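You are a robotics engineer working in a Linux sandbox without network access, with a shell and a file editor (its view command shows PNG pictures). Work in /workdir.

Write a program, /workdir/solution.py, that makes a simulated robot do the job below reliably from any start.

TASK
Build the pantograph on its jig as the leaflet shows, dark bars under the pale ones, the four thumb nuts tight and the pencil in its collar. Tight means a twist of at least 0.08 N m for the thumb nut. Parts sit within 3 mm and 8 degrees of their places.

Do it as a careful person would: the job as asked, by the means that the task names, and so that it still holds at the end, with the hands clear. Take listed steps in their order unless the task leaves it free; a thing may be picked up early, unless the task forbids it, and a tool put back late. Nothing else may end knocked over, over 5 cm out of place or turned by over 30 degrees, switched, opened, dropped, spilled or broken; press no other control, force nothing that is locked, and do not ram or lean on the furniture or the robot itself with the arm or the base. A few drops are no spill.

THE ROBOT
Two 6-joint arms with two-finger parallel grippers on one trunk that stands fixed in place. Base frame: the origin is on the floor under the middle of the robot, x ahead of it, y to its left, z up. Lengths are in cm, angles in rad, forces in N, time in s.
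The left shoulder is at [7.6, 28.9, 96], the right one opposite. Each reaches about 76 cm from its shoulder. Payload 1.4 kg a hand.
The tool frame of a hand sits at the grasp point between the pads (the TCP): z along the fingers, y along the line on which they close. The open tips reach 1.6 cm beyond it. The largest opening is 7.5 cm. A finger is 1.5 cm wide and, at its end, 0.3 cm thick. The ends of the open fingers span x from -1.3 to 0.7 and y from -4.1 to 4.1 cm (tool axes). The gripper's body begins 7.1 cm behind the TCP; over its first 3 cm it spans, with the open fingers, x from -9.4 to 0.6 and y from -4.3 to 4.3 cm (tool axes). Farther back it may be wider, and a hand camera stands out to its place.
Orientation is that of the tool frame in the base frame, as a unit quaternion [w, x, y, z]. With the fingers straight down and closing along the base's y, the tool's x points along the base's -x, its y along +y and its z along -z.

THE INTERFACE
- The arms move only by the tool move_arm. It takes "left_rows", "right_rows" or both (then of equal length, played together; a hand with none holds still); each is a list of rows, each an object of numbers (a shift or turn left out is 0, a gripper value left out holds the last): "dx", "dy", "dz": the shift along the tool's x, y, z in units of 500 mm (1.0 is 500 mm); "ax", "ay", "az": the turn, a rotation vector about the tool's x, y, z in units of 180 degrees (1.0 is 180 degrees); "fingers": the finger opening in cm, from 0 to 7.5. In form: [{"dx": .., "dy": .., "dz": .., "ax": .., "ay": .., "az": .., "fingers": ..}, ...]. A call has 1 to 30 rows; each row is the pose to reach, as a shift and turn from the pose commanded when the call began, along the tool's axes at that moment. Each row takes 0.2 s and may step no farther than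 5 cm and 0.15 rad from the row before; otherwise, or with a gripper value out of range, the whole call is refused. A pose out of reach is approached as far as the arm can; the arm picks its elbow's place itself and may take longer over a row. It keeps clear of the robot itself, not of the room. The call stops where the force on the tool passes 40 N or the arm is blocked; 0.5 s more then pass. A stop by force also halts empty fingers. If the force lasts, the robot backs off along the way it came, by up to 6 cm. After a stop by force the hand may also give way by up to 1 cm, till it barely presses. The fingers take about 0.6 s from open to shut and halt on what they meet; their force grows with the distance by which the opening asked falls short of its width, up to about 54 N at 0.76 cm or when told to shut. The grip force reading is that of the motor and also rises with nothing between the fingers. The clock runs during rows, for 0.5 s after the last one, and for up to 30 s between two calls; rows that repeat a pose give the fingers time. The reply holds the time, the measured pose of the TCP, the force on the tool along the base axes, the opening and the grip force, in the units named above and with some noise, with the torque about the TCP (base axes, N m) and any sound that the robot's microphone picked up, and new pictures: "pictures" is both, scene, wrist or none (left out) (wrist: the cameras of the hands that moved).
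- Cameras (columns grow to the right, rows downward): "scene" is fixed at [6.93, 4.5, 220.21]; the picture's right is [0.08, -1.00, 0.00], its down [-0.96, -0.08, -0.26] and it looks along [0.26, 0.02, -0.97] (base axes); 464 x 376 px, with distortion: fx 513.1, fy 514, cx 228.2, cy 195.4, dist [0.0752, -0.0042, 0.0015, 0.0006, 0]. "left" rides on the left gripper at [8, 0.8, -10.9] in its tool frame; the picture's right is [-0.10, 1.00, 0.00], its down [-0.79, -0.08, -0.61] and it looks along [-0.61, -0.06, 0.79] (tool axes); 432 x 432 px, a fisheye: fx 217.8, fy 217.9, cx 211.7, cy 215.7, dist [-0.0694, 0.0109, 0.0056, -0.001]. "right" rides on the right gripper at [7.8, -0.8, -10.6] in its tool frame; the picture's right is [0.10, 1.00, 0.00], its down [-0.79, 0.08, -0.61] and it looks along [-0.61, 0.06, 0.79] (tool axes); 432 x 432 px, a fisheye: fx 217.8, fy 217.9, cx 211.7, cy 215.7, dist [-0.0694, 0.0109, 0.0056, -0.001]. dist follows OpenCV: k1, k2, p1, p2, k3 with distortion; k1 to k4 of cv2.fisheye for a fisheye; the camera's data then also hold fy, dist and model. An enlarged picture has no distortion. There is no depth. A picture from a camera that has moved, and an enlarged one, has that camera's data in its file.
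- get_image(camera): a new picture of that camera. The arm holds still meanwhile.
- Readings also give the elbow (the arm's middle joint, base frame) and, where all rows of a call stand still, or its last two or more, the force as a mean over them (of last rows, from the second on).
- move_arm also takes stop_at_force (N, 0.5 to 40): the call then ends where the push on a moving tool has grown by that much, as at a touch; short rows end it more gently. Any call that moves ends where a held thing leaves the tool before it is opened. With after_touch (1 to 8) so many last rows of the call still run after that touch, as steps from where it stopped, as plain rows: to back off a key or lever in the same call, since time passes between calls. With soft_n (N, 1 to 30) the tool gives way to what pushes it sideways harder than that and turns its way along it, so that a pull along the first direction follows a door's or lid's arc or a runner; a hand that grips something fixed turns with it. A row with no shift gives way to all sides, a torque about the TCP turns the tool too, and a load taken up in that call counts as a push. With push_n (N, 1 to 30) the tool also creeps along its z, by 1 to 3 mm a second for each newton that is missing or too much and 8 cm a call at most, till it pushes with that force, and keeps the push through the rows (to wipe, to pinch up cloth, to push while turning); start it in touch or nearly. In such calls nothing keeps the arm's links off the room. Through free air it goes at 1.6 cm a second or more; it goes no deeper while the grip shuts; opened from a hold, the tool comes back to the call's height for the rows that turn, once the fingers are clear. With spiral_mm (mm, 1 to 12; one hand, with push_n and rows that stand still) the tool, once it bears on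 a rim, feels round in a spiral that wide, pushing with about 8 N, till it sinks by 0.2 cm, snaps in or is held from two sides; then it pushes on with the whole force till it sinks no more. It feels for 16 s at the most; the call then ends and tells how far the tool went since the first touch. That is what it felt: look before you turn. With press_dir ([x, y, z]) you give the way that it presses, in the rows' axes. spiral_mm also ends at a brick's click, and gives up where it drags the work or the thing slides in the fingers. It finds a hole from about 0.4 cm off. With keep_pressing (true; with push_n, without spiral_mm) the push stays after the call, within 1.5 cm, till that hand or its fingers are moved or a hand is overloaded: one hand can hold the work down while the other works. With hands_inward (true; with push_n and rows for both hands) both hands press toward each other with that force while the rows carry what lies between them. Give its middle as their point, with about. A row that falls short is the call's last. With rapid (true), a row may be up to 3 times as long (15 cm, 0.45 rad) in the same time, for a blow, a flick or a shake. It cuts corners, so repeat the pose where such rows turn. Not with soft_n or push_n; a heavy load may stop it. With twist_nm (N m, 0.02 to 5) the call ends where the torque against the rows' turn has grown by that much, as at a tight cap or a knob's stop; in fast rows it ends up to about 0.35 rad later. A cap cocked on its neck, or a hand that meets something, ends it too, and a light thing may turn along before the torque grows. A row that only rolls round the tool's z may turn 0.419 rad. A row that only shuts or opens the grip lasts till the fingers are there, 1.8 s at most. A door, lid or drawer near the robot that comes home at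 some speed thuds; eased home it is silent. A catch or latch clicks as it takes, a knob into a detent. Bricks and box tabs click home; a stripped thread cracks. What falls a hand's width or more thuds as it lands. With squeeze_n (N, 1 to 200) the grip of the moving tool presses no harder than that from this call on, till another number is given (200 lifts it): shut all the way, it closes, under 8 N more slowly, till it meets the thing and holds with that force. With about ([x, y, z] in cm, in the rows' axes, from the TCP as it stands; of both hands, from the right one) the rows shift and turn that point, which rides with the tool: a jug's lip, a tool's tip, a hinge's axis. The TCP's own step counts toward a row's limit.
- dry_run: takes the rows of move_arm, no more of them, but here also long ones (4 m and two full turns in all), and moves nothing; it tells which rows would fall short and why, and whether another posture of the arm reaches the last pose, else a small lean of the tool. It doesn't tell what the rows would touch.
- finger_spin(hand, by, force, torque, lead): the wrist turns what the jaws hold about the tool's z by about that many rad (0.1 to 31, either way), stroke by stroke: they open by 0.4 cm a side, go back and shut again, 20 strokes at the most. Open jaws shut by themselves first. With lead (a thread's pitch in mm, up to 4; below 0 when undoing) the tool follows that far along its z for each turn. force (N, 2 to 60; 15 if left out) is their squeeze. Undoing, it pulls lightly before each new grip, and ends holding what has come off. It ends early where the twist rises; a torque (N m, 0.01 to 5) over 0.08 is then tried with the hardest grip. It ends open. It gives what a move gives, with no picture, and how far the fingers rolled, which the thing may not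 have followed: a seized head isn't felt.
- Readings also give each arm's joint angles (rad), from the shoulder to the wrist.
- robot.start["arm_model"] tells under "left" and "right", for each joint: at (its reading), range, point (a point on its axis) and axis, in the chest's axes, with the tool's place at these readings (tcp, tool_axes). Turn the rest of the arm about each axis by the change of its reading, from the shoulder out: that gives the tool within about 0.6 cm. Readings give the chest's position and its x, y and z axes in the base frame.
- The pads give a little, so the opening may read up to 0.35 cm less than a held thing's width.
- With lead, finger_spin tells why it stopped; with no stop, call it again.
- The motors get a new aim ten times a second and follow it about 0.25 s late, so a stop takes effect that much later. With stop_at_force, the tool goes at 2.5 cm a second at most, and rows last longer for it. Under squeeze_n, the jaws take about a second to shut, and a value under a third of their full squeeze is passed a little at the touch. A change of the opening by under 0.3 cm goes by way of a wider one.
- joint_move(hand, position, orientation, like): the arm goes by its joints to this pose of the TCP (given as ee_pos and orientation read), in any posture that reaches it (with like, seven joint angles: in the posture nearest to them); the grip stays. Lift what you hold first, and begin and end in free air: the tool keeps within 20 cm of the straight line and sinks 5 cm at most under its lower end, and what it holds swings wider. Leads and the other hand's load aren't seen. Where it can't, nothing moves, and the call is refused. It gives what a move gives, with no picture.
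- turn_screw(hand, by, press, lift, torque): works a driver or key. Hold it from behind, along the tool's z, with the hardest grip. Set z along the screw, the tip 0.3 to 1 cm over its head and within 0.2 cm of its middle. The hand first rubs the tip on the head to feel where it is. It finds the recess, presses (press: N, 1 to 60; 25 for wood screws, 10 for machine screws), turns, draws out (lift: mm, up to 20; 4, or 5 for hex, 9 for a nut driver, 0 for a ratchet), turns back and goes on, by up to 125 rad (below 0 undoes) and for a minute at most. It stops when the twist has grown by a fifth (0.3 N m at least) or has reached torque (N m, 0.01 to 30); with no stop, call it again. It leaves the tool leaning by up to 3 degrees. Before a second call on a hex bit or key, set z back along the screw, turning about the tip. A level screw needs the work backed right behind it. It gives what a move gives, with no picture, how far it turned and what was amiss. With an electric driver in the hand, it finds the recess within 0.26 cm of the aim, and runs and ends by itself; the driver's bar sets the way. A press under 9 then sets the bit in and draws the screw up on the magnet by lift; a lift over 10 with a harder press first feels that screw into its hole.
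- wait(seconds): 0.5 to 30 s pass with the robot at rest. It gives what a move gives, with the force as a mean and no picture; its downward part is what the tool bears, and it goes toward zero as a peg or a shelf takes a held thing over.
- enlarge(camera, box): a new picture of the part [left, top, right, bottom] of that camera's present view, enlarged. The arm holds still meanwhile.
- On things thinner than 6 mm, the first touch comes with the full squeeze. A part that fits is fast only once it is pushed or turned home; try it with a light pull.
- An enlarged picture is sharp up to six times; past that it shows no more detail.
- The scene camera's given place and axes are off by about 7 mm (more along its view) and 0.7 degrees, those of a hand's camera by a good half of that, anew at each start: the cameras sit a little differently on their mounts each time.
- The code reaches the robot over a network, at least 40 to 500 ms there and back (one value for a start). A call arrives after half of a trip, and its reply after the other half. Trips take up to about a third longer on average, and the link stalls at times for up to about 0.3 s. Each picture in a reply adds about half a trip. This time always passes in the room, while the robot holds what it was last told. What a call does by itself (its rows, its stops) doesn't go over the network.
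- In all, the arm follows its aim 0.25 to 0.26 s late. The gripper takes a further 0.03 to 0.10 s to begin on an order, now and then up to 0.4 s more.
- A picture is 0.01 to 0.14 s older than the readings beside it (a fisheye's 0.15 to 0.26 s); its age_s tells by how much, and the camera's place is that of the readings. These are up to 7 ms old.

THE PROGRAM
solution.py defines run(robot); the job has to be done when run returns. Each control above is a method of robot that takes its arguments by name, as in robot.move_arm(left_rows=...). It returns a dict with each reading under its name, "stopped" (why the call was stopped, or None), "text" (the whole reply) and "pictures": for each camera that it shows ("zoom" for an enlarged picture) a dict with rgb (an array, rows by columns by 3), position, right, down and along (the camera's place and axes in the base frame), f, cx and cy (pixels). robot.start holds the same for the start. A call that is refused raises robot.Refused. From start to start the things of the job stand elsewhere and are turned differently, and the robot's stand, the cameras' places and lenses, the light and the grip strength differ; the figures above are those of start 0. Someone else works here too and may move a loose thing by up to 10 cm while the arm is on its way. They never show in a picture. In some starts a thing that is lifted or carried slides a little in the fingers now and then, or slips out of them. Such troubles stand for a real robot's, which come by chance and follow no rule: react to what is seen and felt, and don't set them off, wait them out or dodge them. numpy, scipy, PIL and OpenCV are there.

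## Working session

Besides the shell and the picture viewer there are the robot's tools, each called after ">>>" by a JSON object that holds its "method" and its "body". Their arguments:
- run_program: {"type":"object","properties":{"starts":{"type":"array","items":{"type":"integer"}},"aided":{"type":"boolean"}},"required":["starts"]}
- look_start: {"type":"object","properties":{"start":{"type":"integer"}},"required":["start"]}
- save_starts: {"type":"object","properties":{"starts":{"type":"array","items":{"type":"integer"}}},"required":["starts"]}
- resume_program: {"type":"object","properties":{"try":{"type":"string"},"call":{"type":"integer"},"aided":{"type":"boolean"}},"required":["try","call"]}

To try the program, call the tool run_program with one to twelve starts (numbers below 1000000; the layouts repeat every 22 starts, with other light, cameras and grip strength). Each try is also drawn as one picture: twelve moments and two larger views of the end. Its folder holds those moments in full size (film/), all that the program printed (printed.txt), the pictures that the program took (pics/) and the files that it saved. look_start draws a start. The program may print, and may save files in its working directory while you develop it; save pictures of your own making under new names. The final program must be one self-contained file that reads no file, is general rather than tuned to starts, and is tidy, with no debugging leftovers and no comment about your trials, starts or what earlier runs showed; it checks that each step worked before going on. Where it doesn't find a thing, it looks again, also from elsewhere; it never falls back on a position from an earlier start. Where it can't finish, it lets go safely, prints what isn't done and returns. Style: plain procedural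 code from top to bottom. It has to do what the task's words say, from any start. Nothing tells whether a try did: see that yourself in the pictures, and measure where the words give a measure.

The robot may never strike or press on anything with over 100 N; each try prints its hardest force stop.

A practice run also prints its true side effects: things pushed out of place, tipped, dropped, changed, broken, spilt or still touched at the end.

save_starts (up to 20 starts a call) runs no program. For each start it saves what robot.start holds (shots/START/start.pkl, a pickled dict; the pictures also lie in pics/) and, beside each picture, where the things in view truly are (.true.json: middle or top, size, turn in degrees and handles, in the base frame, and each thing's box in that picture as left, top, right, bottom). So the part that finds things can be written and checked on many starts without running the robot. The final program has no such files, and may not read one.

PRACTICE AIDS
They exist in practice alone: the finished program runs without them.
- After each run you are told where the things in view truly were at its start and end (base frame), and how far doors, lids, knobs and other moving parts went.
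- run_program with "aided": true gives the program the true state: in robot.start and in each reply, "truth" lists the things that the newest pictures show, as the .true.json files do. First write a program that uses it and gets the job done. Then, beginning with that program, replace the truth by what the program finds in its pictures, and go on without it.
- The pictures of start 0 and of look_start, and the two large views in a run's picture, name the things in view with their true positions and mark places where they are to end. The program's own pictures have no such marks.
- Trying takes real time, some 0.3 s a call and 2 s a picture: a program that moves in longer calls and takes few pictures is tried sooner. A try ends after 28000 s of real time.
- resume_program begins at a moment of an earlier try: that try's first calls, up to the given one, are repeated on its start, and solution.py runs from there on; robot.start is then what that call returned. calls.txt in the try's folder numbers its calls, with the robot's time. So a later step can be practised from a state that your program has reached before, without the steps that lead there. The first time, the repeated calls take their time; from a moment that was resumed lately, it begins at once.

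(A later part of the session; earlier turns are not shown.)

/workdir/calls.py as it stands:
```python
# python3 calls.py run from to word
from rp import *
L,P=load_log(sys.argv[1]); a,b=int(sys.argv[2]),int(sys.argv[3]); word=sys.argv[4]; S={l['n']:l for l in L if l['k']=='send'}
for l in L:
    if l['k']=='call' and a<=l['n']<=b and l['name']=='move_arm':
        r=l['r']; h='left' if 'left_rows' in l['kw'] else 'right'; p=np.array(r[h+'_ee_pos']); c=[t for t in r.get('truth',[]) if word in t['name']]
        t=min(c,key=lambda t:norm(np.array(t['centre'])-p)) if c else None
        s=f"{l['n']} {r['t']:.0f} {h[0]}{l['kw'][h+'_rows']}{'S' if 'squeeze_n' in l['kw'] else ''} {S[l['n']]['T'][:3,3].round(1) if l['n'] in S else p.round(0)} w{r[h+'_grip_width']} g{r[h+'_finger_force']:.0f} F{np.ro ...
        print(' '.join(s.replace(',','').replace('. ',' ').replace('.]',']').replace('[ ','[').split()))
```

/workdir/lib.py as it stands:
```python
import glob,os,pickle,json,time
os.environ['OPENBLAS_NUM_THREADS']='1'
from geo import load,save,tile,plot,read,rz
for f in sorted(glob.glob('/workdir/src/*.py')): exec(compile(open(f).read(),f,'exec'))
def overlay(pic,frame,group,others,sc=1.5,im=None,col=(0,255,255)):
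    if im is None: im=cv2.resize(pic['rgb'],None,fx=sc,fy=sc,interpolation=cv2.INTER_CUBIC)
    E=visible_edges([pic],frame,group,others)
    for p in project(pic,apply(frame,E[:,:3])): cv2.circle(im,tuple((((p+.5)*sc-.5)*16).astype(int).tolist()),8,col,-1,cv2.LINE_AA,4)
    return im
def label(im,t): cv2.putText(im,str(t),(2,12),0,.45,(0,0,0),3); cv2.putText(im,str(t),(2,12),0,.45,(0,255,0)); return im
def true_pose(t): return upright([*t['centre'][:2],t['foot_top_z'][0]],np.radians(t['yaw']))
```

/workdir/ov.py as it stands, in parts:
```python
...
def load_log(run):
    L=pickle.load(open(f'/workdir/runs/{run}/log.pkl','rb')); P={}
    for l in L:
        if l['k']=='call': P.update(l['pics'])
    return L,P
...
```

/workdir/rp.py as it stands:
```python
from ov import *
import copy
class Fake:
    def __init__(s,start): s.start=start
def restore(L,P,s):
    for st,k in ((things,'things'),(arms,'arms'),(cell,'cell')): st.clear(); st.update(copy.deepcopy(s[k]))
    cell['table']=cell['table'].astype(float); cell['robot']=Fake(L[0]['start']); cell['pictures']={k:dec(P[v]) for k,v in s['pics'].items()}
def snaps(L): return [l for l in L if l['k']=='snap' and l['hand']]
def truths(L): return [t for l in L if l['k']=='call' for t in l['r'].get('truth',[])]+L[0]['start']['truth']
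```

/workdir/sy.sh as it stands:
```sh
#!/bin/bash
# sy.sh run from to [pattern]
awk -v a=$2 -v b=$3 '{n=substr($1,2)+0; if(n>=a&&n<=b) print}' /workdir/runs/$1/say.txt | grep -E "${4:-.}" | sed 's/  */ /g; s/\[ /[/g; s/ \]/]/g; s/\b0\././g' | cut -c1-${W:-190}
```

```bash
cd /workdir && W=170 ./sy.sh 013_start44 498 600 'obs|home|confirm' | head -40
```

```text
[499 786s] obs r jig met [.52 .52 .52] d [-. .08 .02] [.2 . .] chi .6 at [46.46 -4.18 74.]
[500 786s] obs r nut 0 met [.8 .8 .81] d [-.08 .08 .09] [.1 .1 .] chi 1.0 at [55. -4.35 78.93]
[501 788s] home right 1 nudges .2 from [-.2 -.1 -.36] to [.01 -.01 -.03] [. . .]
[510 806s] home right 3 nudges .3 from [.08 .01 .22] to [.02 .03 .07] [.1 .1 -.5]
[516 818s] home right 0 nudges .2 from [-.04 .01 .] to [-.04 .01 .] [-.2 -.1 .2]
[522 830s] home right 0 nudges .6 from [-.01 .05 .12] to [-.01 .05 .12] [-.1 -.1 .3]
[529 844s] home right 1 nudges .7 from [.09 -.04 .27] to [-.01 -.08 -.14] [.2 .1 .]
[538 861s] obs r jig met [.56 .56 .56] d [-.09 .03 -.03] [.1 . .2] chi .9 at [46.45 -4.18 74.]
[539 861s] obs r short pale bar met [.76 .81 .82] d [-.01 -.04 -.02] [.9 -. .] chi 2.4 at [43.04 -.22 78.2]
[539 861s] confirm short pale bar [.04 .] ([42.2, .9], [78.2, 78.8], 44.0, 0)
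[540 861s] obs r nut 0 met [.8 .8 .81] d [.14 .34 .32] [.2 . .] chi 1.6 at [54.98 -4.33 78.78]
[540 861s] confirm nut 0 [.02 -.61] ([54.2, -3.0], [78.8, 80.2], -53.0, 0)
[543 870s] obs r jig met [.51 .52 .51] d [-. -.04 -.03] [-.1 -. .1] chi .4 at [46.46 -4.18 74.]
[544 870s] obs r nut 0 met [.84 .85 .84] d [-.07 .09 .13] [-.1 . -.] chi 1.1 at [54.96 -4.34 78.8]
[546 874s] obs r jig met [.52 .51 .52] d [-.01 .01 .02] [. .1 -.] chi .4 at [46.46 -4.18 74.]
[547 874s] obs r nut 0 met [.85 .84 .84] d [-.05 .05 .06] [-.1 . .] chi .7 at [54.96 -4.34 78.81]
[550 880s] home right 3 nudges 2.5 from [.2 -.32 -.75] to [.03 -.23 -.49] [-.8 .1 -1.6]
[558 894s] obs r jig met [.52 .52 .52] d [-.11 .02 .01] [.1 .1 .1] chi .9 at [46.45 -4.18 74.]
[559 894s] obs r short pale bar met [.71 .76 .76] d [-.01 -.04 .] [.8 -. -.1] chi 2.6 at [43.04 -.22 78.2]
[559 894s] confirm short pale bar [.05 -.] ([42.3, .9], [78.2, 78.8], 44.0, 0)
[560 894s] obs r nut 0 met [.82 .82 .82] d [.03 .3 .31] [.1 -.3 -.] chi 2.2 at [54.96 -4.37 78.83]
[560 894s] confirm nut 0 [.04 -.57] ([54.2, -3.0], [78.8, 80.2], -52.0, 0)
[563 902s] obs r jig met [.49 .49 .48] d [.02 -.05 -.08] [-.1 -.1 .] chi .7 at [46.45 -4.18 74.]
[564 902s] obs r nut 0 met [.81 .79 .79] d [-.1 .03 .08] [. -.2 -.] chi 1.7 at [54.97 -4.37 78.82]
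[566 907s] obs r jig met [.43 .42 .42] d [.13 .1 .] [-.1 .1 -.1] chi 2.8 at [46.46 -4.19 74.]
[567 907s] obs r nut 0 met [.78 .82 .83] d [-.13 .01 .06] [. -.3 -.1] chi 3.0 at [54.98 -4.38 78.81]
[570 912s] home right 3 nudges 6.4 from [-.14 .38 -.19] to [-.27 -.04 -1.27] [.2 1.2 -7.8]
[577 926s] obs r jig met [.48 .48 .48] d [-.12 .02 -.02] [.1 . -.] chi 1.2 at [46.46 -4.18 74.]
[578 926s] obs r short pale bar met [.75 .79 .8] d [-.01 -.02 .] [.6 -. -.1] chi 1.7 at [43.05 -.22 78.19]
[578 926s] confirm short pale bar [.04 -.01] ([42.3, .9], [78.2, 78.8], 44.0, 0)
[579 926s] obs r nut 0 met [.81 .82 .82] d [.08 .31 .32] [.1 -.1 .] chi 1.4 at [54.98 -4.38 78.82]
[579 926s] confirm nut 0 [.03 -.58] ([54.2, -3.0], [78.8, 80.2], -52.0, 0)
[582 935s] obs r jig met [.49 .48 .49] d [.01 .04 -.02] [.1 -.1 .] chi .6 at [46.46 -4.18 74.]
[583 935s] obs r nut 0 met [.86 .86 .86] d [-.09 .04 .09] [. -.1 -.1] chi 1.4 at [54.99 -4.38 78.82]
[585 939s] obs r jig met [.44 .44 .44] d [.12 .09 .] [. . -.1] chi 2.4 at [46.46 -4.19 74.]
[586 939s] obs r nut 0 met [.83 .84 .84] d [-.1 .02 .09] [. -.1 .] chi 2.0 at [54.99 -4.39 78.82]
[587 942s] home right 1 nudges .8 from [.16 .54 -.12] to [.12 .14 .16] [.4 .6 -2.5]
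[596 960s] home right 3 nudges 2.3 from [-.57 .64 -.6] to [-.15 -.01 -.46] [.2 1.1 -2.8]
```

```bash
cd /workdir && cat > t25.py <<'E'
from rp import *
np.set_printoptions(suppress=True,linewidth=200)
L,P=load_log(sys.argv[1]); a,b=int(sys.argv[2]),int(sys.argv[3]); C={l['n']:l for l in L if l['k']=='call'}
for l in L:
    if l['k']=='send' and a<=l['n']<=b: print(l['n'],'q',np.degrees(l['q']).round(1),'lag',np.degrees(l['aims'][-1][0]-l['q']).round(1),(C[l['n']]['r']['stopped'] or '')[:20])
for n in sys.argv[4:]: print(C[int(n)]['r']['text'][:700], [k for k in C[int(n)]['r']])
E
python3 t25.py 013_start44 522 571 532
```

```text
522 q [ 24.2  68.3  37.6  62.   63.5 -58.2] lag [-0.2  0.8 -0.8  0.8 -0.4 -0.7] 
523 q [ 24.2  68.2  37.5  62.   63.5 -58.2] lag [-0.1  0.9 -0.7  0.8 -0.4 -0.7] 
525 q [ 32.4  68.2  37.4  62.  113.   63.2] lag [ 0.2  0.8 -0.3  0.4  0.6  1. ] 
526 q [ 32.4  68.2  37.4  62.  113.   63.2] lag [ 0.   0.1 -0.   0.  -0.   0. ] 
528 q [ 24.4  68.5  37.3  62.2  63.6 -58.4] lag [-0.3  0.6 -0.7  0.7 -0.5 -0.6] 
529 q [ 24.4  68.6  36.3  62.9  63.9 -58.4] lag [-0.3  0.6 -0.   0.2  0.4 -0.5] 
530 q [ 24.4  68.4  36.6  62.8  63.9 -58.4] lag [-0.2  0.7 -0.3  0.3  0.4 -0.5] 
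533 q [ 31.6  67.6  39.8  56.1 113.6  57. ] lag [-0.   0.3 -1.   1.4  0.7  0.9] 
534 q [ 31.6  58.   41.8  62.9 111.9  55.4] lag [ 0.4  0.  -0.7  1.4  2.1  2.1] 
536 q [32.3 26.7 79.2 58.7 87.   1.6] lag [ 1.1  0.8 -1.1  0.4  1.7  1.5] 
542 q [ 24.7  64.7  35.5  68.9  62.9 -59.5] lag [ 0.1 -0.7  2.1 -1.9  1.2  1.6] 
545 q [ 24.3  68.6  35.   64.8  62.1 -60.3] lag [-0.2  0.1  2.3 -2.6  1.   1.3] 
548 q [ 24.3  68.8  35.1  64.2  62.6 -60. ] lag [-0.3  0.2  1.9 -2.   1.4  1.7] 
549 q [ 24.3  68.7  35.4  64.1  62.6 -60. ] lag [-0.2  0.4  1.6 -1.7  1.5  1.6] 
550 q [ 24.3  68.8  35.2  64.2  62.6 -60. ] lag [-0.2  0.3  2.  -1.8  1.4  1.6] 
551 q [ 24.3  68.7  35.2  64.2  62.6 -60. ] lag [-0.3  0.4  1.9 -1.8  1.4  1.6] 
554 q [30.4 54.9 63.  33.3 95.7 16.6] lag [ 0.1  0.1 -0.4  1.2  1.5  3.4] 
555 q [29.8 45.8 64.4 41.  94.  12.8] lag [ 0.9 -0.2 -1.1  1.6  2.3  4.5] 
556 q [31.7 25.9 80.5 58.4 86.7 -3.3] lag [ 1.8  0.2 -1.3  0.5  1.2  5.5] 
562 q [ 24.2  64.6  33.2  70.8  64.2 -62.3] lag [ 0.5 -1.2  5.  -4.1 -0.   4.5] 
565 q [ 23.9  70.9  31.4  67.3  63.2 -63.2] lag [ 0.1 -2.5  6.4 -5.5  0.1  4.4] 
568 q [ 24.2  73.6  23.4  71.8  63.3 -64.5] lag [ 0.3 -3.3  9.3 -6.3  0.3  4.1] 
569 q [ 24.2  76.3  18.8  75.5  62.5 -66.8] lag [ 0.4 -3.2  8.2 -5.7 -0.   3.8] 
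570 q [ 24.2  76.1  18.4  75.9  62.5 -67.1] lag [ 0.3 -0.3  3.2 -2.7 -0.3  2.5] 
571 q [ 24.2  76.2  19.   76.5  61.8 -67.6] lag [ 0.3 -0.4  2.6 -3.2  0.4  3.1] 
t: 851.3
left_ee_pos: [22.71, 40.09, 95.73]
left_orientation: [-0.026, -0.183, 0.983, -0.001]
left_ft_force: [-0.2, -0.6, 0.6]
left_ft_torque: [-0.03, 0.0, 0.02]
left_grip_width: 3.39
left_finger_force: 0.1
left_joint angles: [-0.503, -0.075, 0.0, 1.998, 1.269, 1.585, -0.133]
left_elbow: [6.0, 29.99, 122.31]
right_ee_pos: [55.48, -3.65, 80.86]
right_orientation: [0.242, 0.248, 0.936, -0.054]
right_ft_force: [4.7, 2.7, 1.1]
right_ft_torque: [-0.03, 0.03, -0.06]
right_grip_width: 0.74
right_finger_force: 0.3
right_joint angles: [0.552, 1.183, 0.0, 0.677, 1.004, 1.995, 1.011]
right_elbow: [28.5, -16.09, 106.02]
right joints allow a turn about the tool's z of: [1.047, -0.349]
chest position: [-0 ['stopped', 'text', 't', 'left_ee_pos', 'left_orientation', 'left_ft_force', 'left_ft_torque', 'left_grip_width', 'left_finger_force', 'left_joint angles', 'left_elbow', 'right_ee_pos', 'right_orientation', 'right_ft_force', 'right_ft_torque', 'right_grip_width', 'right_finger_force', 'right_joint angles', 'right_elbow', "right joints allow a turn about the tool's z of", 'chest position', 'chest axes', 'stopped in row 6 (right hand)', 'truth']
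```

```bash
cd /workdir && for s in 49 55 63; do echo == $s; python3 calls.py 013_start$s 400 1200 nut | grep -B2 --no-group-separator row | head -15; done; grep -l joint_move runs/*/calls.txt | head
```

```text
== 49
542 902 l2S [54.2 25.4 80.9] w2.12 g16 F[3 -0 -0] tz0.03 ([54.1 27.0 79.6] 149.0 2)
543 906 l13 [54 27 81] w2.12 g16 F[5 -0 0] tz0.05 ([54.3 27.0 79.6] 3.0 1)
544 908 l9 [54 27 81] w2.0 g17 F[-1 -0 1] tz0.01 row 7 ( torque grew by t ([54.2 27.1 79.6] -38.0 2)
560 937 l5 [54.3 25.4 80.8] w4.4 g0 F[-1 0 -1] tz0.03 ([54.2 27.0 79.5] -36.0 0)
561 940 l2S [54.3 25.4 80.8] w2.12 g16 F[-1 -0 -0] tz0.0 ([54.1 27.0 79.5] -36.0 1)
562 944 l13 [55 26 81] w0.0 g41 F[-0 -1 1] tz-0.01 row 13 e held thing left ([54.0 27.0 79.6] -35.0 2)
577 970 l5 [54.5 25.7 81 ] w4.4 g0 F[1 0 -0] tz0.01 ([54.2 27.0 79.5] -32.0 0)
578 973 l2S [54.5 25.7 81 ] w2.12 g16 F[-2 1 2] tz0.02 ([54.3 27.0 79.6] -33.0 2)
579 977 l12 [55 26 81] w0.02 g0 F[-2 -1 -1] tz-0.03 row 12 e held thing left ([54.1 27.1 79.6] -34.0 2)
596 1006 l5 [54.3 25.5 80.9] w4.4 g0 F[0 -0 0] tz-0.01 ([54.2 27.0 79.5] -32.0 0)
597 1009 l2S [54.3 25.5 80.9] w2.12 g16 F[-1 -0 0] tz0.0 ([54.1 27.0 79.5] -32.0 1)
598 1013 l14 [55 26 81] w0.0 g41 F[-0 -0 0] tz-0.03 row 14 e held thing left ([54.1 27.0 79.6] -35.0 2)
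614 1041 l5 [54.4 25.5 81 ] w4.4 g0 F[-2 0 1] tz0.03 ([54.2 27.0 79.5] -34.0 0)
615 1044 l2S [54.4 25.5 81 ] w2.1 g16 F[-0 0 -0] tz-0.02 ([54.2 27.0 79.5] -34.0 0)
616 1048 l12 [55 26 81] w0.0 g41 F[-2 0 1] tz-0.05 row 12 e held thing left ([54.0 27.0 79.6] -34.0 2)
== 55
621 958 l2S [44.1 0.1 80.9] w2.02 g17 F[1 -0 0] tz-0.02 ([43.5 0.5 79.5] 145.0 0)
622 963 l12 [44 0 81] w1.98 g22 F[3 -1 -3] tz0.19 ([43.4 0.6 79.6] 143.0 2)
623 964 l10 [44 0 81] w2.05 g23 F[2 -1 -0] tz0.0 row 3 ( torque grew by t ([43.4 0.6 79.6] 146.0 1)
645 1005 l2S [44.1 -0.1 80.9] w2.02 g18 F[-1 0 1] tz-0.01 ([43.4 0.5 79.6] 150.0 1)
646 1008 l12 [44 0 81] w1.98 g21 F[4 -3 1] tz0.06 ([43.5 0.6 79.6] 144.0 1)
647 1010 l10 [44 0 81] w2.05 g22 F[-0 0 -1] tz-0.03 row 3 ( torque grew by t ([43.4 0.5 79.6] 147.0 1)
668 1048 l5 [44.1 -0.3 81.1] w4.36 g0 F[-3 1 1] tz-0.01 ([43.5 0.5 79.5] 149.0 0)
669 1050 l2S [44.1 -0.3 81.1] w1.98 g16 F[0 -1 0] tz0.0 ([43.5 0.5 79.5] 149.0 0)
670 1055 l12 [44 -1 81] w0.0 g43 F[-0 -1 -1] tz-0.03 row 12 e held thing left ([43.5 0.7 79.6] 147.0 3)
671 1055 l2 [44 -1 81] w0.0 g44 F[-0 -0 -0] tz0.02 row 1 ( held thing left ([43.5 0.7 79.6] 147.0 3)
688 1090 l11 [44.2 -0.1 81.1] w4.39 g0 F[0 -0 -0] tz0.0 ([43.5 0.6 79.5] 148.0 0)
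691 1094 l2S [44.1 -0.1 81.1] w1.98 g17 F[1 0 1] tz0.0 ([43.6 0.6 79.5] 147.0 1)
692 1095 l12 [43 0 81] w2.09 g22 F[3 -2 4] tz-0.07 row 4 ( torque grew by t ([43.6 0.5 79.5] 149.0 1)
712 1134 l5 [44.2 -0.3 80.8] w4.39 g0 F[2 -1 1] tz-0.05 ([43.5 0.5 79.5] 151.0 0)
713 1136 l2S [44.1 -0.3 80.8] w2.02 g16 F[-0 -1 -0] tz-0.01 ([43.5 0.5 79.5] 150.0 0)
== 63
533 1018 r2S [37.5 -4.1 80.9] w1.99 g16 F[-0 0 -0] tz-0.01 ([38.2 -3.7 79.5] -3.0 0)
534 1022 r12 [38 -3 81] w1.98 g17 F[3 3 -0] tz0.05 ([38.2 -3.7 79.5] -3.0 1)
535 1023 r11 [38 -3 81] w2.08 g23 F[-4 -2 -0] tz-0.06 row 3 (e torque grew by ([38.3 -3.8 79.8] 1.0 1)
574 1112 r2S [37.4 -3.9 81 ] w1.99 g17 F[1 1 0] tz-0.01 ([38.3 -3.6 79.6] -1.0 1)
575 1116 r11 [38 -3 81] w2.1 g16 F[0 -0 -1] tz0.07 ([38.2 -3.7 79.6] -3.0 1)
576 1119 r12 [38 -3 81] w2.07 g23 F[-3 -1 0] tz0.0 row 8 (e torque grew by ([38.2 -3.8 79.8] 1.0 1)
592 1150 r2S [37.5 -4.1 81 ] w1.99 g18 F[0 1 1] tz-0.02 ([38.3 -3.7 79.5] -3.0 0)
593 1154 r12 [38 -3 81] w1.98 g17 F[2 2 -2] tz0.01 ([38.2 -3.7 79.6] -2.0 1)
594 1155 r11 [38 -3 81] w2.07 g22 F[-4 -2 -1] tz-0.03 row 3 (e torque grew by ([38.2 -3.8 79.6] 1.0 1)
619 1206 r2S [37.5 -4.1 81 ] w1.99 g18 F[1 2 0] tz-0.01 ([38.3 -3.6 79.6] 2.0 1)
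620 1210 r11 [38 -3 81] w2.1 g17 F[2 2 -0] tz0.08 ([38.2 -3.7 79.5] -3.0 0)
621 1212 r12 [38 -3 81] w2.08 g23 F[-3 -1 0] tz-0.03 row 8 (e torque grew by ([38.3 -3.8 79.8] 2.0 0)
639 1247 r2S [37.4 -4 80.8] w1.99 g17 F[0 0 1] tz0.01 ([38.2 -3.7 79.5] 2.0 0)
640 1250 r12 [38 -3 81] w1.99 g15 F[3 2 -2] tz-0.04 ([38.2 -3.8 79.6] 2.0 2)
641 1251 r11 [38 -3 81] w2.06 g22 F[-4 -1 -2] tz-0.02 row 3 (e torque grew by ([38.2 -3.8 79.7] 1.0 1)
```

```bash
cd /workdir && for s in 51 55; do n=$(grep -m1 TROUBLE runs/013_start$s/say.txt | sed 's/\[\([0-9]*\) .*/\1/'); W=150 ./sy.sh 013_start$s $((n-22)) $((n+45)) 'PLAN|TROUBLE|NOTE|obs . post|ident.*True' | head -16; python3 calls.py 013_start$s $((n-9)) $((n+3)) post; done
```

```text
[118 222s] obs r post 3 met [.66 .68 .69] d [-.01 .09 .2] [.3 -.6 -1.6] chi 2.1 at [31.29 -1.23 75.2]
[118 222s] PLAN ('post', ('left',)) ('post 1', 'right', 0) .2 tilt .0 [. .1 2.85] None
[121 229s] obs r post 1 met [.77 .78 .78] d [-.05 .15 .07] [-. .1 .5] chi 1.6 at [42.97 -34.48 74.]
[123 233s] obs r post 1 met [.79 .79 .79] d [-.05 -.04 .16] [-.3 .2 -.2] chi 1.8 at [42.93 -34.52 74.]
[125 236s] obs r post 1 met [.74 .74 .74] d [-.02 .07 .1] [.1 .3 -.2] chi 1.0 at [42.92 -34.51 74.]
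[130 245s] obs r post 1 met [.73 .74 .74] d [.01 -.05 .] [.2 .2 .5] chi .8 at [42.94 -34.45 76.81]
[134 249s] obs r post 1 UNSEEN met [.03 .02 .13] d [. -.01 -.03] [-.1 -. .1] chi .3 at [38.18 -9.46 79.31]
[134 249s] TROUBLE post 1 has moved in the fingers
[135 252s] TROUBLE stopped in row 1 (right hand): the held thing left the tool; the commanded pose is now the measured one
[141 260s] obs r post 3 met [.51 .54 .56] d [-.04 -.01 -.06] [.1 .1 .5] chi 1.2 at [31.29 -1.15 75.2]
[154 281s] obs l post 1 met [.64] d [.15 .64 -.58] [18.6 . .1] chi 2.9 at [38.79 -10.37 76.78]
[154 281s] ident l post 1 | post True [39.8 -11.2 75.1] [.64 .63 .6] [38.8 -10.4 76.8] [-139. 90.] ([39.2, -8.0], [76.0, 77.6], 26.0, 90)
[154 281s] PLAN ('post', ('left',)) ('post 1', 'left', 24) 5.5 tilt 50.0 [-.965 -. 2.672] [22. 2. 74. . . .785]
[157 289s] obs l post 1 met [.66 .66 .68] d [-.12 -.06 .25] [-.2 -.1 .1] chi 1.4 at [38.75 -10.27 76.79]
[159 293s] obs l post 1 met [.67 .68 .68] d [-.12 -.12 .18] [.1 -.1 -.] chi 2.3 at [38.73 -10.25 76.79]
[161 296s] obs l post 1 met [.62 .63 .63] d [-.11 -.07 .18] [. .4 -.] chi 1.8 at [38.69 -10.25 76.79]
126 239 r5 [42.8 -34.5 76.7] w3.12 g0 F[0 -0 1] tz-0.01 ([43.7 -34.3 76.3] 64.0 0)
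127 241 r5 [42.9 -34.5 76.9] w3.12 g0 F[-2 0 0] tz0.0 ([43.7 -34.3 76.3] 64.0 0)
128 242 r2S [42.9 -34.5 76.9] w1.5 g52 F[-2 0 1] tz0.03 ([43.7 -34.3 76.3] 62.0 0)
129 245 r8 [42.9 -34.4 79.7] w1.5 g52 F[0 -1 0] tz-0.01 ([43.7 -34.3 79.1] 62.0 0)
131 249 r14 [38.1 -9.5 82.2] w0.0 g39 F[0 0 0] tz0.0 ([39.2 -8.0 76.8] 26.0 90)
135 252 r2S [39 -9 82] w0.0 g39 F[0 -1 -0] tz0.01 row 1 (e held thing left ([39.2 -8.0 76.8] 26.0 90)
136 253 r2S [38.1 -9.6 82.2] w0.0 g39 F[0 0 -1] tz-0.01 ([39.2 -8.0 76.8] 26.0 90)
137 256 r10 [37.9 -9.7 89.2] w0.0 g40 F[-1 -0 -1] tz0.0 ([39.2 -8.0 76.8] 26.0 90)
[156 232s] obs r post 3 met [.73 .73 .73] d [-.25 -.02 .26] [.1 .1 -.1] chi 1.7 at [34.05 -1.95 74.]
[156 232s] PLAN ('post', ('right',)) ('post 3', 'left', 2) .8 tilt 16.0 [. .288 2.94] None
[162 247s] obs l post 3 met [.69 .69 .7] d [-.03 .17 .22] [-.2 .2 -.1] chi 1.4 at [34.05 -1.94 74.]
[164 249s] obs l post 3 met [.69 .69 .71] d [.04 .05 .14] [-.2 .3 -.1] chi 1.5 at [34.05 -1.94 74.01]
[166 252s] obs l post 3 met [.73 .74 .74] d [.02 -. .09] [-.2 .1 .1] chi .9 at [34.05 -1.94 74.01]
[170 258s] obs l post 3 met [.62 .62 .62] d [-.02 -.22 -.04] [.1 .3 .2] chi 1.5 at [33.96 -1.91 76.51]
[174 262s] obs l post 3 UNSEEN met [.01 . .01] d [. .08 .09] [.3 . .] chi .8 at [51.61 7.89 79.66]
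[174 262s] TROUBLE post 3 has moved in the fingers
[175 264s] TROUBLE stopped in row 1 (left hand): the held thing left the tool; the commanded pose is now the measured one
[181 271s] obs l post 2 met [.68 .69 .69] d [.01 .02 .05] [-.1 -.2 .] chi .6 at [44.12 .27 75.2]
[182 271s] obs l post 0 met [.63 .64 .64] d [.11 -.1 .15] [-. -.1 .1] chi .9 at [51.93 -7.75 75.18]
[192 284s] obs r post 3 met [.58] d [.01 .14 .11] [9.4 -. .1] chi 1.0 at [52.58 6.28 76.78]
[192 284s] ident r post 3 | post True [55.2 8.5 75.1] [.58 .46 .41] [52.6 6.3 76.8] [77. 90.] ([54.2, 6.2], [76.0, 77.6], -100.0, 90)
[192 284s] PLAN ('post', ('right',)) ('post 3', 'left', 16) 9.4 tilt 20.0 [-1.207 . 1.463] [34.65 1.126 74.785 1.584 .914 -1.584]
[197 298s] obs l post 3 met [.51 .49 .5] d [-.13 .07 -.13] [.2 .1 .1] chi 1.6 at [52.49 6.29 76.78]
[199 301s] obs l post 3 met [.57 .57 .58] d [-.11 -.11 -.07] [-.1 . .1] chi 2.0 at [52.49 6.27 76.78]
165 252 l10 [33.9 -1.8 77.2] w3.06 g0 F[-1 -0 0] tz0.05 ([33.4 -1.6 76.3] 135.0 0)
167 254 l5 [33.8 -1.8 76.8] w3.06 g0 F[-0 0 1] tz0.0 ([33.4 -1.6 76.3] 135.0 0)
168 256 l2S [33.8 -1.8 76.8] w1.51 g57 F[0 -0 0] tz-0.02 ([33.4 -1.6 76.3] 135.0 0)
169 258 l8 [33.7 -1.7 79.3] w1.51 g57 F[-1 1 -1] tz0.01 ([33.3 -1.5 78.8] 135.0 0)
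171 262 l17 [51.2 7.9 82.4] w0.0 g44 F[0 1 1] tz-0.03 ([54.2 6.2 76.8] -100.0 90)
175 264 l2S [51 8 82] w0.0 g44 F[-0 1 0] tz0.01 row 1 ( held thing left ([54.2 6.2 76.8] -100.0 90)
176 265 l2S [51.2 7.9 82.4] w0.0 g44 F[0 1 0] tz-0.01 ([54.2 6.2 76.8] -100.0 90)
177 267 l10 [50.2 8.4 89 ] w0.0 g44 F[4 -3 0] tz0.03 ([54.2 6.2 76.8] -100.0 90)
```

```bash
cd /workdir && W=150 ./sy.sh 013_start51 160 185 'PLAN|TROUBLE|NOTE|obs . post|ident.*True'; python3 calls.py 013_start51 160 178 post;  W=150 ./sy.sh 013_start55 199 300 'PLAN|TROUBLE|NOTE|obs . post.*(STRAY|UNSEEN)|ident.*True|confirm'; python3 ov.py 013_start51 4 .75 161 165 166 168 169 170 174 175 176
```

```text
[161 296s] obs l post 1 met [.62 .63 .63] d [-.11 -.07 .18] [. .4 -.] chi 1.8 at [38.69 -10.25 76.79]
[166 304s] obs l post 1 met [.65 .65 .62] d [-.12 -.04 -.05] [-1.4 .6 -.1] chi 2.3 at [39.15 -9.67 78.66]
[168 312s] NOTE ["left hand out of reach, approached as far as the arm can: row 8 (row 8: the arm would meet the robot's body; short by 1.1 cm and .0 
[170 312s] obs l post 1 met [.57 .58 .58] d [-. .01 .02] [.5 -.2 .] chi .9 at [21.47 1.94 85.86]
[171 314s] NOTE ['left hand out of reach, approached as far as the arm can: row 2 (row 2: joint 4 at its end (1 is at the shoulder); short by 2.0 cm a
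[172 316s] NOTE ['left hand out of reach, approached as far as the arm can: row 1 (row 1: joint 4 at its end (1 is at the shoulder); short by 3.2 cm a
[174 321s] NOTE ['left hand out of reach, approached as far as the arm can: row 2 (row 2: joint 4 at its end (1 is at the shoulder); short by 3.8 cm a
[175 322s] NOTE ['left hand out of reach, approached as far as the arm can: row 1 (row 1: joint 4 at its end (1 is at the shoulder); short by 2.1 cm a
[177 322s] obs l post 1 UNSEEN met [.22 .22 .19] d [-.14 -.06 .02] [. -.3 .1] chi 1.4 at [21.87 .48 74.18]
[177 322s] TROUBLE post 1 isn't where it was
[183 337s] obs r post 3 met [.5 .53 .54] d [-. .02 .04] [.1 .2 .3] chi .7 at [31.58 -1.29 75.18]
160 296 l10 [38.6 -7.7 78.2] w3.06 g0 F[-2 1 1] tz0.02 ([39.2 -8.0 76.8] 26.0 90)
162 299 l5 [38.2 -7.6 77.9] w3.06 g0 F[-1 1 1] tz0.05 ([39.2 -8.0 76.8] 26.0 90)
163 301 l5 [38.2 -7.5 77.8] w3.06 g0 F[-1 1 1] tz-0.05 ([39.2 -8.0 76.8] 26.0 90)
164 302 l2S [38.3 -7.5 77.8] w1.5 g52 F[-1 0 2] tz-0.02 ([39.4 -8.0 76.8] 17.0 90)
165 304 l8 [38.5 -7 79.7] w1.5 g52 F[0 -0 -1] tz0.02 ([39.4 -7.6 78.6] 106.0 89)
167 309 l16 [25 -2 85] w1.5 g52 F[-1 3 -0] tz0.03 ([26.0 -1.2 83.9] 71.0 36)
168 312 l14 [21 1.6 89 ] w1.5 g52 F[0 1 1] tz0.03 ([22.5 2.2 88.0] 47.0 2)
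171 314 l13 [20.9 1.7 92.3] w1.5 g52 F[-1 -0 -2] tz0.04 ([22.4 2.5 91.5] 47.0 1)
172 316 l30 [21 2 92] w1.5 g52 F[-0 0 -2] tz0.03 ([22.4 2.7 91.6] 47.0 2)
173 320 l17 [21.1 0.5 89.4] w1.5 g52 F[0 -0 0] tz0.02 ([22.6 1.3 88.5] 46.0 4)
174 321 l4 [21.5 -0.1 90.9] w1.5 g52 F[0 -0 -1] tz0.0 ([22.7 1.1 92.1] 46.0 3)
175 322 l10 [21.3 -0 91.1] w1.5 g52 F[0 0 -2] tz-0.02 ([22.6 1.3 92.3] 46.0 2)
178 328 l18 [30 25 92] w1.5 g52 F[2 -1 0] tz-0.01 ([29.9 26.0 90.8] 128.0 27)
[216 326s] PLAN ('post', ('right',)) ('post 1', 'right', 2) 3.2 tilt 16.0 [.288 -. 2.94] [33. -6. 74. . . .785]
[241 371s] PLAN ('post', ('right',)) ('post 1', 'left', 2) .8 tilt 16.0 [-. -.288 2.94] None
[263 405s] obs l post 1 UNSEEN met [.35 .37 .35] d [-.01 -.03 .] [-.1 .2 -.1] chi 1.1 at [52.33 7.75 76.57]
[272 416s] confirm post 1 [.06 -.] ([51.7, 8.1], [75.2, 79.7], 179.0, 0)
[272 416s] PLAN ('post', ('base',)) ('post 3', 'right', 24) 9.2 tilt 50.0 [-.965 -. 2.672] [34. -2. 74. . . .785]
[296 458s] PLAN ('post', ('base',)) ('post 3', 'left', 6) 4.2 tilt 38.0 [-.579 . 2.849] None
```

View /workdir/tmp/a.png

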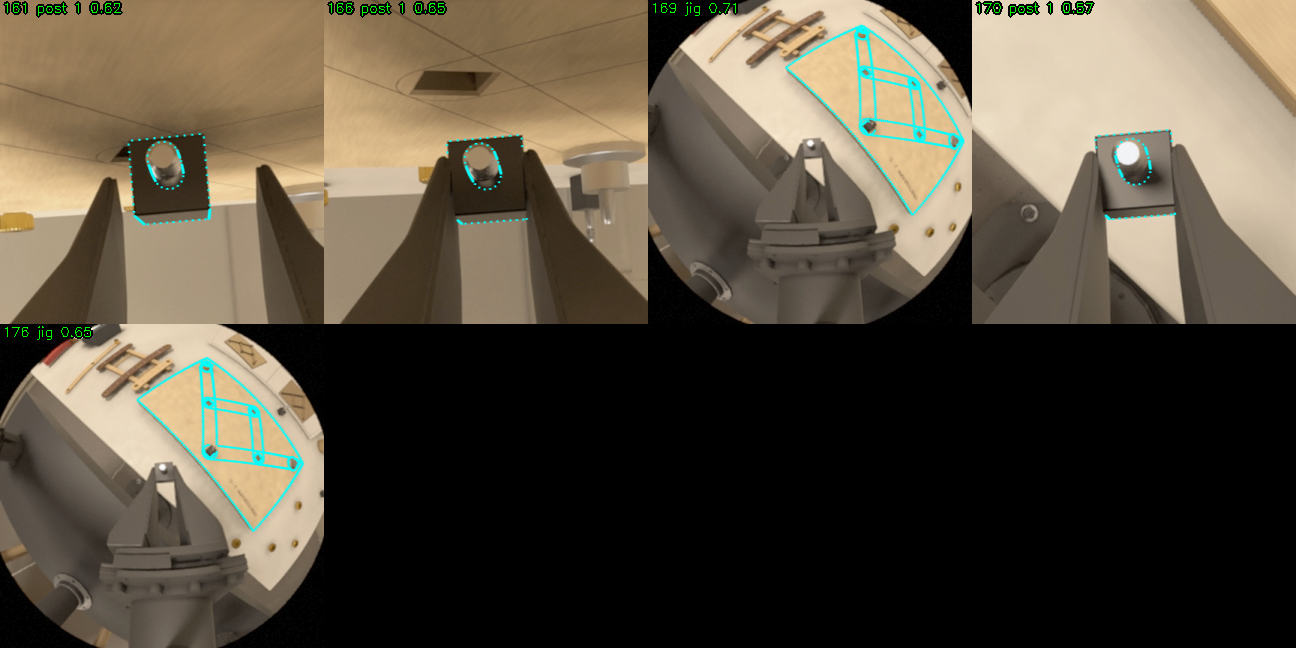

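```bash
cd /workdir && python3 t25.py 013_start51 165 175; python3 - <<'E'
from rp import *
import re
for run in sorted(glob.glob('runs/013_*')):
    L,P=load_log(run[5:]); k=0
    for l in L:
        if l['k']=='call':
            for x in l['r']['text'].split('\n'):
                if 'out of reach' in x or 'sound' in x:
                    k+=1
                    if k<3: print(run[-2:],l['n'],x[:520])
    print(run[-2:],k)
E
W=200 ./sy.sh 013_start59 50 420 'PLAN|TROUBLE|NOTE|obs . post.*(STRAY|UNSEEN)|confirm|sunk' | head -40
```

```text
165 q [-41.5  37.4 109.5 -11.  117.2  24.9] lag [-0.2 -2.  -0.2  0.4  0.3  0.2] 
168 q [-80.9  41.   86.2  78.6  62.5  45.7] lag [ -0.7  10.7   3.7 -13.7  -1.4  -0.2] 
171 q [-80.8  38.6  82.5  86.3  62.4  45.9] lag [ -0.8  16.7   7.7 -26.   -2.6   0.9] 
173 q [-80.9  40.2  85.   78.2  62.4  46.6] lag [ -0.7  17.3   5.1 -19.7  -2.8   0.3] 
174 q [-80.7  38.7  79.1  86.3  62.4  46.7] lag [-0.1  1.5  5.8 -8.1 -0.1 -0.1] 
175 q [-80.7  38.7  79.   87.1  62.4  46.7] lag [ 0.7 -3.3 -6.9  9.3 -0.6  1. ] 
44 570 right hand out of reach, approached as far as the arm can: row 1 (row 1: the arm can't take that pose from this posture; short by 0.5 cm and 0.035 rad)
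44 663 right hand out of reach, approached as far as the arm can: row 1 (row 1: the arm can't take that pose from this posture; short by 1.1 cm and 0.035 rad)
44 28
46 488 right hand out of reach, approached as far as the arm can: row 2 (row 2: the arm can't take that pose from this posture; short by 1.1 cm and 0.035 rad)
46 490 right hand out of reach, approached as far as the arm can: row 5 (row 5: the arm can't take that pose from this posture; short by 0.4 cm and 0.035 rad)
46 14
49 960 left hand out of reach, approached as far as the arm can: row 7 (row 7: joint 4 at its end (1 is at the shoulder); short by 0.8 cm and 0.0 rad)
49 1
51 168 left hand out of reach, approached as far as the arm can: row 8 (row 8: the arm would meet the robot's body; short by 1.1 cm and 0.0 rad)
51 171 left hand out of reach, approached as far as the arm can: row 2 (row 2: joint 4 at its end (1 is at the shoulder); short by 2.0 cm and 0.0 rad)
51 5
55 753 left hand out of reach, approached as far as the arm can: row 1 (row 1: joint 6 at its end (1 is at the shoulder); short by 0.4 cm and 0.035 rad)
55 756 left hand out of reach, approached as far as the arm can: row 1 (row 1: joint 6 at its end (1 is at the shoulder); short by 2.4 cm and 0.07 rad)
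55 10
59 0
62 592 right hand out of reach, approached as far as the arm can: row 1 (row 1: the arm can't take that pose from this posture; short by 0.2 cm and 0.07 rad)
62 633 right hand out of reach, approached as far as the arm can: row 1 (row 1: the arm can't take that pose from this posture; short by 0.7 cm and 0.035 rad)
62 2
63 0
[53 97s] PLAN ('post', ('apex',)) ('post 0', 'left', 6) 4.2 tilt 38.0 [.579 -. 2.849] None
[73 136s] obs l post 0 STRAY2 met [.59 .59 .72] d [.48 -.02 -.25] [-.7 -16.9 -.2] chi 1.5 at [63.72 7.99 76.32]
[86 159s] sunk 0 [.25 .27] lag [.1 2.1 -.6 .6 -. -.2] F [-2.4 1.2 3.2] w 1.48 ([64.2, 7.1], [75.6, 80.5], 1.0, 18)
[90 163s] obs l post 0 UNSEEN met [.24 .32 .39] d [.04 .1 .02] [-. -. .6] chi 2.4 at [64.29 8.12 75.2]
[93 169s] obs l post 0 UNSEEN met [.02 .09 .14] d [.04 -.04 .07] [. -. .3] chi .5 at [64.3 8.13 75.2]
[96 172s] obs l post 0 UNSEEN met [.03 .08 .16] d [-.01 -.03 .01] [. -. .1] chi .6 at [64.32 8.11 75.2]
[101 183s] obs r post 0 UNSEEN met [.05 .06 .08] d [.02 -.06 -.04] [.1 .1 .2] chi 1.1 at [64.35 8.14 75.19]
[101 183s] TROUBLE post 0 isn't in its seat
[171 297s] PLAN ('post', ('apex',)) ('post 3', 'left', 6) 4.4 tilt 38.0 [.579 -. 2.849] None
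[214 365s] sunk 0 [1.61 .89] lag [-.2 2. .6 3. .5 -.1] F [. -.1 4.] w 1.48 ([65.6, 6.6], [76.0, 80.7], 91.0, 5)
[242 408s] sunk 0 [1.53 .88] lag [-.1 2.1 .9 3.7 .5 -.2] F [.2 . 4.] w 1.48 ([65.6, 6.7], [76.0, 80.7], 91.0, 5)
[270 451s] sunk 0 [1.56 .89] lag [-.1 2.3 -.1 3.5 .6 .] F [-1. 2.1 2.6] w 1.48 ([65.6, 6.7], [76.0, 80.7], 92.0, 5)
[298 494s] sunk 0 [1.53 .88] lag [-.3 2.3 .1 3.5 .4 -.2] F [-2.2 1.1 3.1] w 1.48 ([65.6, 6.8], [76.0, 80.7], 91.0, 5)
[326 537s] sunk 0 [1.56 .88] lag [-.3 2.3 .7 3.8 .8 .] F [1.6 -.2 3.7] w 1.48 ([65.5, 6.7], [76.0, 80.7], 92.0, 5)
[354 580s] sunk 0 [1.55 .88] lag [-.3 2.1 .4 3.8 .4 -.2] F [3.5 -1.3 3.9] w 1.48 ([65.5, 6.7], [76.0, 80.7], 91.0, 5)
[355 583s] TROUBLE post 3 doesn't go in
[369 601s] obs l post 3 STRAY2 met [.54 .55 .68] d [.83 -.04 -.18] [-.9 -23.1 -.1] chi 2.1 at [61.61 7.96 77.3]
[372 607s] TROUBLE stopped in row 5 (left hand): the force on the tool passed its limit at 40 N (the readings are from after the stop); the commanded pose is now the measured one
[381 624s] obs l post 3 STRAY1 met [.59 .75 .74] d [-.13 .01 .2] [-.1 -3.6 -.1] chi 2.2 at [37.63 5.1 77.31]
[387 632s] PLAN ('post', ('apex',)) ('post 2', 'right', 0) 6.3 tilt .0 [. .1 2.85] [38. -4. 74. . . .785]
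[410 674s] PLAN ('post', ('apex',)) ('post 2', 'left', 6) 4.2 tilt 38.0 [.579 -. 2.849] None
```

```bash
cd /workdir && python3 calls.py 013_start59 57 89 post; W=150 ./sy.sh 013_start59 66 86 'obs . post|lowered|stage|home'; echo; python3 calls.py 013_start59 180 214 post;  W=150 ./sy.sh 013_start59 180 214 'obs . post|lowered|stage|home'; python3 ov.py 013_start59 4 .75 66:post 67:post 73:post 78:post 90:post 185:post 186:post 190:post 191:post 195:post 196:post
```

```text
57 116 l8 [42 -17.6 80.9] w3.07 g0 F[-2 2 -0] tz0.0 ([42.0 -18.2 76.3] -62.0 0)
59 120 l10 [42.6 -16.7 77.3] w3.07 g0 F[1 -0 0] tz0.0 ([42.0 -18.2 76.3] -62.0 0)
61 122 l5 [42.2 -16.9 76.9] w3.07 g0 F[1 -0 1] tz-0.06 ([42.0 -18.2 76.3] -62.0 0)
62 123 l2S [42.2 -16.9 76.9] w1.48 g57 F[1 -1 1] tz-0.04 ([42.3 -18.1 76.3] -61.0 0)
63 125 l8 [42.2 -16.7 78.2] w1.48 g57 F[2 -1 -2] tz0.03 ([42.2 -17.9 77.6] -62.0 1)
65 131 l22 [62.4 8.2 81.9] w1.48 g58 F[2 -1 1] tz-0.04 ([63.3 7.2 81.9] 0.0 0)
69 134 l6 [63.7 7.9 80.2] w1.48 g57 F[-0 1 1] tz-0.01 ([64.4 6.7 79.8] 0.0 1)
70 136 l7 [63.4 8 79.3] w1.48 g58 F[-1 0 1] tz-0.02 ([64.1 6.9 78.8] 0.0 1)
74 139 l7 [58.1 10.4 79 ] w1.48 g57 F[2 -0 -1] tz0.01 ([58.9 9.6 78.8] 1.0 16)
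75 141 l6 [62.9 8.3 79 ] w1.48 g57 F[-2 1 0] tz-0.02 ([63.6 7.4 78.8] 0.0 18)
76 142 l5 [63 8 79.2] w1.48 g57 F[-2 1 0] tz0.01 ([63.8 7.0 79.0] 0.0 19)
77 144 l5 [63.2 8 79.3] w1.48 g57 F[-2 1 1] tz0.02 ([64.0 7.0 79.2] -1.0 20)
78 146 l5 [63.2 7.9 79.3] w1.48 g57 F[-1 2 0] tz-0.01 ([63.9 7.0 79.1] -1.0 19)
80 148 l5 [63.1 8 79.3] w1.48 g57 F[-2 2 -0] tz0.01 ([64.1 6.9 79.2] -1.0 20)
81 149 l5 [63 8 79.2] w1.48 g57 F[-2 1 -0] tz0.02 ([63.9 6.9 79.0] -1.0 19)
83 152 l7 [62.9 8.1 78.8] w1.48 g57 F[-1 1 0] tz0.02 ([63.8 7.0 78.6] -1.0 19)
84 154 l8 [63.2 8 78.3] w1.48 g57 F[-1 2 2] tz-0.01 ([64.1 7.0 78.1] 0.0 18)
85 159 l19 [63.2 8.1 78.2] w1.48 g57 F[-2 1 3] tz0.01 ([64.2 7.1 78.1] 1.0 18)
87 160 l2 [63.3 8.4 78.3] w2.99 g0 F[1 -1 0] tz0.0 ([63.1 7.0 77.1] 0.0 56)
88 163 l10 [62 8.9 82.7] w2.99 g0 F[3 -1 -2] tz0.02 ([63.1 7.0 77.1] 0.0 56)
[68 131s] obs l post 0 met [.66 .66 .66] d [.08 -. .02] [-.1 -.5 .1] chi .7 at [63.37 8.21 79.61]
[73 136s] obs l post 0 STRAY2 met [.59 .59 .72] d [.48 -.02 -.25] [-.7 -16.9 -.2] chi 1.5 at [63.72 7.99 76.32]
[78 146s] home left 5 nudges 1.1 from [.61 .05 -.35] to [-.16 .15 -.61] [.3 1.8 .9]
[81 149s] home left 2 nudges .9 from [-.02 .04 -.6] to [-.09 .08 -.5] [.2 1.8 1.]
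[82 149s] home left 0 nudges .9 from [-.09 .1 -.51] to [-.09 .1 -.51] [.2 1.8 1.1]
[83 152s] lowered (0, 0) [-.044 -.072 .106 -.001 -.025 -.021] lag [-.1 1. -.4 .3 .2 .3] F [-1.2 1.1 .4] w 1.48
[84 154s] stage 0 [.2 .3] lag [.1 1.2 -.6 .5 -.3 -.3] F [-1.1 1.5 1.5] w 1.48

180 315 l2S [39.9 11.8 76.9] w1.48 g57 F[1 0 2] tz0.03 ([40.1 10.7 76.3] 35.0 0)
181 317 l8 [40.1 11.9 79.9] w1.48 g57 F[1 -0 -1] tz0.01 ([40.0 10.7 79.2] 35.0 0)
183 321 l14 [56 7 84] w1.48 g57 F[-4 3 -0] tz-0.04 ([56.9 7.8 82.6] 70.0 2)
184 324 l9 [62.7 8.3 82.9] w1.48 g57 F[-4 2 0] tz-0.03 ([63.1 7.4 82.2] 90.0 1)
188 326 l6 [63.9 7.8 80.6] w1.48 g57 F[-5 2 0] tz-0.03 ([64.3 7.0 79.9] 90.0 2)
189 328 l7 [64.2 7.8 80.4] w1.48 g57 F[1 0 1] tz-0.04 ([64.6 6.9 79.7] 90.0 2)
193 331 l5 [64.5 7.7 80.2] w1.48 g57 F[-2 0 2] tz-0.01 ([64.9 6.8 79.5] 91.0 3)
194 333 l5 [64.6 7.6 80.1] w1.48 g57 F[1 0 2] tz0.01 ([65.1 6.7 79.4] 91.0 3)
195 334 l5 [64.7 7.5 80 ] w1.48 g57 F[1 0 2] tz-0.02 ([65.1 6.7 79.3] 91.0 4)
196 336 l5 [64.7 7.5 80 ] w1.48 g57 F[-1 1 2] tz-0.02 ([65.2 6.7 79.3] 91.0 4)
197 337 l5 [64.7 7.5 80 ] w1.48 g57 F[2 0 2] tz-0.01 ([65.2 6.7 79.3] 91.0 4)
199 340 l5 [64.7 7.6 80 ] w1.48 g57 F[3 -1 2] tz0.01 ([65.1 6.7 79.3] 91.0 4)
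200 341 l5 [64.8 7.6 79.7] w1.48 g57 F[5 -1 2] tz-0.02 ([65.3 6.7 79.1] 91.0 4)
201 343 l5 [64.8 7.6 79.7] w1.48 g57 F[4 -2 2] tz0.02 ([65.3 6.6 79.1] 91.0 4)
202 344 l5 [64.7 7.6 79.9] w1.48 g57 F[-4 2 1] tz0.04 ([65.2 6.6 79.3] 91.0 4)
203 346 l5 [64.7 7.6 80 ] w1.48 g57 F[-2 1 1] tz0.01 ([65.1 6.6 79.3] 91.0 4)
205 348 l5 [64.8 7.6 79.8] w1.48 g57 F[-0 1 1] tz-0.07 ([65.3 6.6 79.1] 91.0 4)
206 350 l5 [64.8 7.6 79.8] w1.48 g57 F[-1 1 2] tz0.04 ([65.3 6.6 79.1] 91.0 4)
207 352 l5 [64.8 7.6 79.8] w1.48 g57 F[1 0 1] tz-0.01 ([65.3 6.6 79.1] 91.0 4)
208 353 l5 [64.8 7.6 79.8] w1.48 g57 F[-0 0 0] tz-0.01 ([65.3 6.6 79.1] 91.0 4)
209 355 l5 [64.8 7.6 79.8] w1.48 g57 F[-0 1 1] tz0.0 ([65.3 6.6 79.1] 91.0 4)
211 358 l7 [65.1 7.5 79.1] w1.48 g57 F[-1 2 0] tz0.06 ([65.6 6.5 78.5] 91.0 5)
212 360 l11 [65.2 7.5 79 ] w1.48 g58 F[2 -0 3] tz-0.01 ([65.6 6.6 78.3] 91.0 5)
213 365 l19 [65.1 7.6 78.9] w1.48 g57 F[0 -0 4] tz-0.04 ([65.6 6.6 78.3] 91.0 5)
[182 317s] obs l post 3 met [.52 .52 .52] d [-.04 .01 .02] [-.2 -.6 -.2] chi 1.0 at [40.42 11.35 76.95]
[187 324s] obs l post 3 met [.71 .73 .73] d [-.02 .01 -.01] [. -.6 -.1] chi .7 at [63.38 8.22 79.95]
[192 328s] obs l post 3 met [.71 .71 .71] d [-.01 .01 -.01] [.1 -. -.1] chi .6 at [64.96 7.77 77.48]
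[197 337s] home left 5 nudges 12.0 from [-.43 .13 -1.52] to [-1.03 .42 -1.13] [1.2 2.6 -.3]
[203 346s] home left 5 nudges 11.4 from [-1.03 .36 -1.12] to [-.98 .43 -1.12] [1.2 2.5 .1]
[209 355s] home left 5 nudges 14.6 from [-.99 .43 -1.12] to [-1.13 .44 -.92] [1.3 2.9 .]
[211 358s] lowered (0, 0) [1.529 -.587 .288 -.029 -.064 -.] lag [-.2 1.3 .7 2.4 .6 .3] F [-1.3 2. .2] w 1.48
[212 360s] stage 0 [1.61 .9] lag [-.3 1. .8 2.8 -.1 -.2] F [1.9 -.4 3.] w 1.48
```

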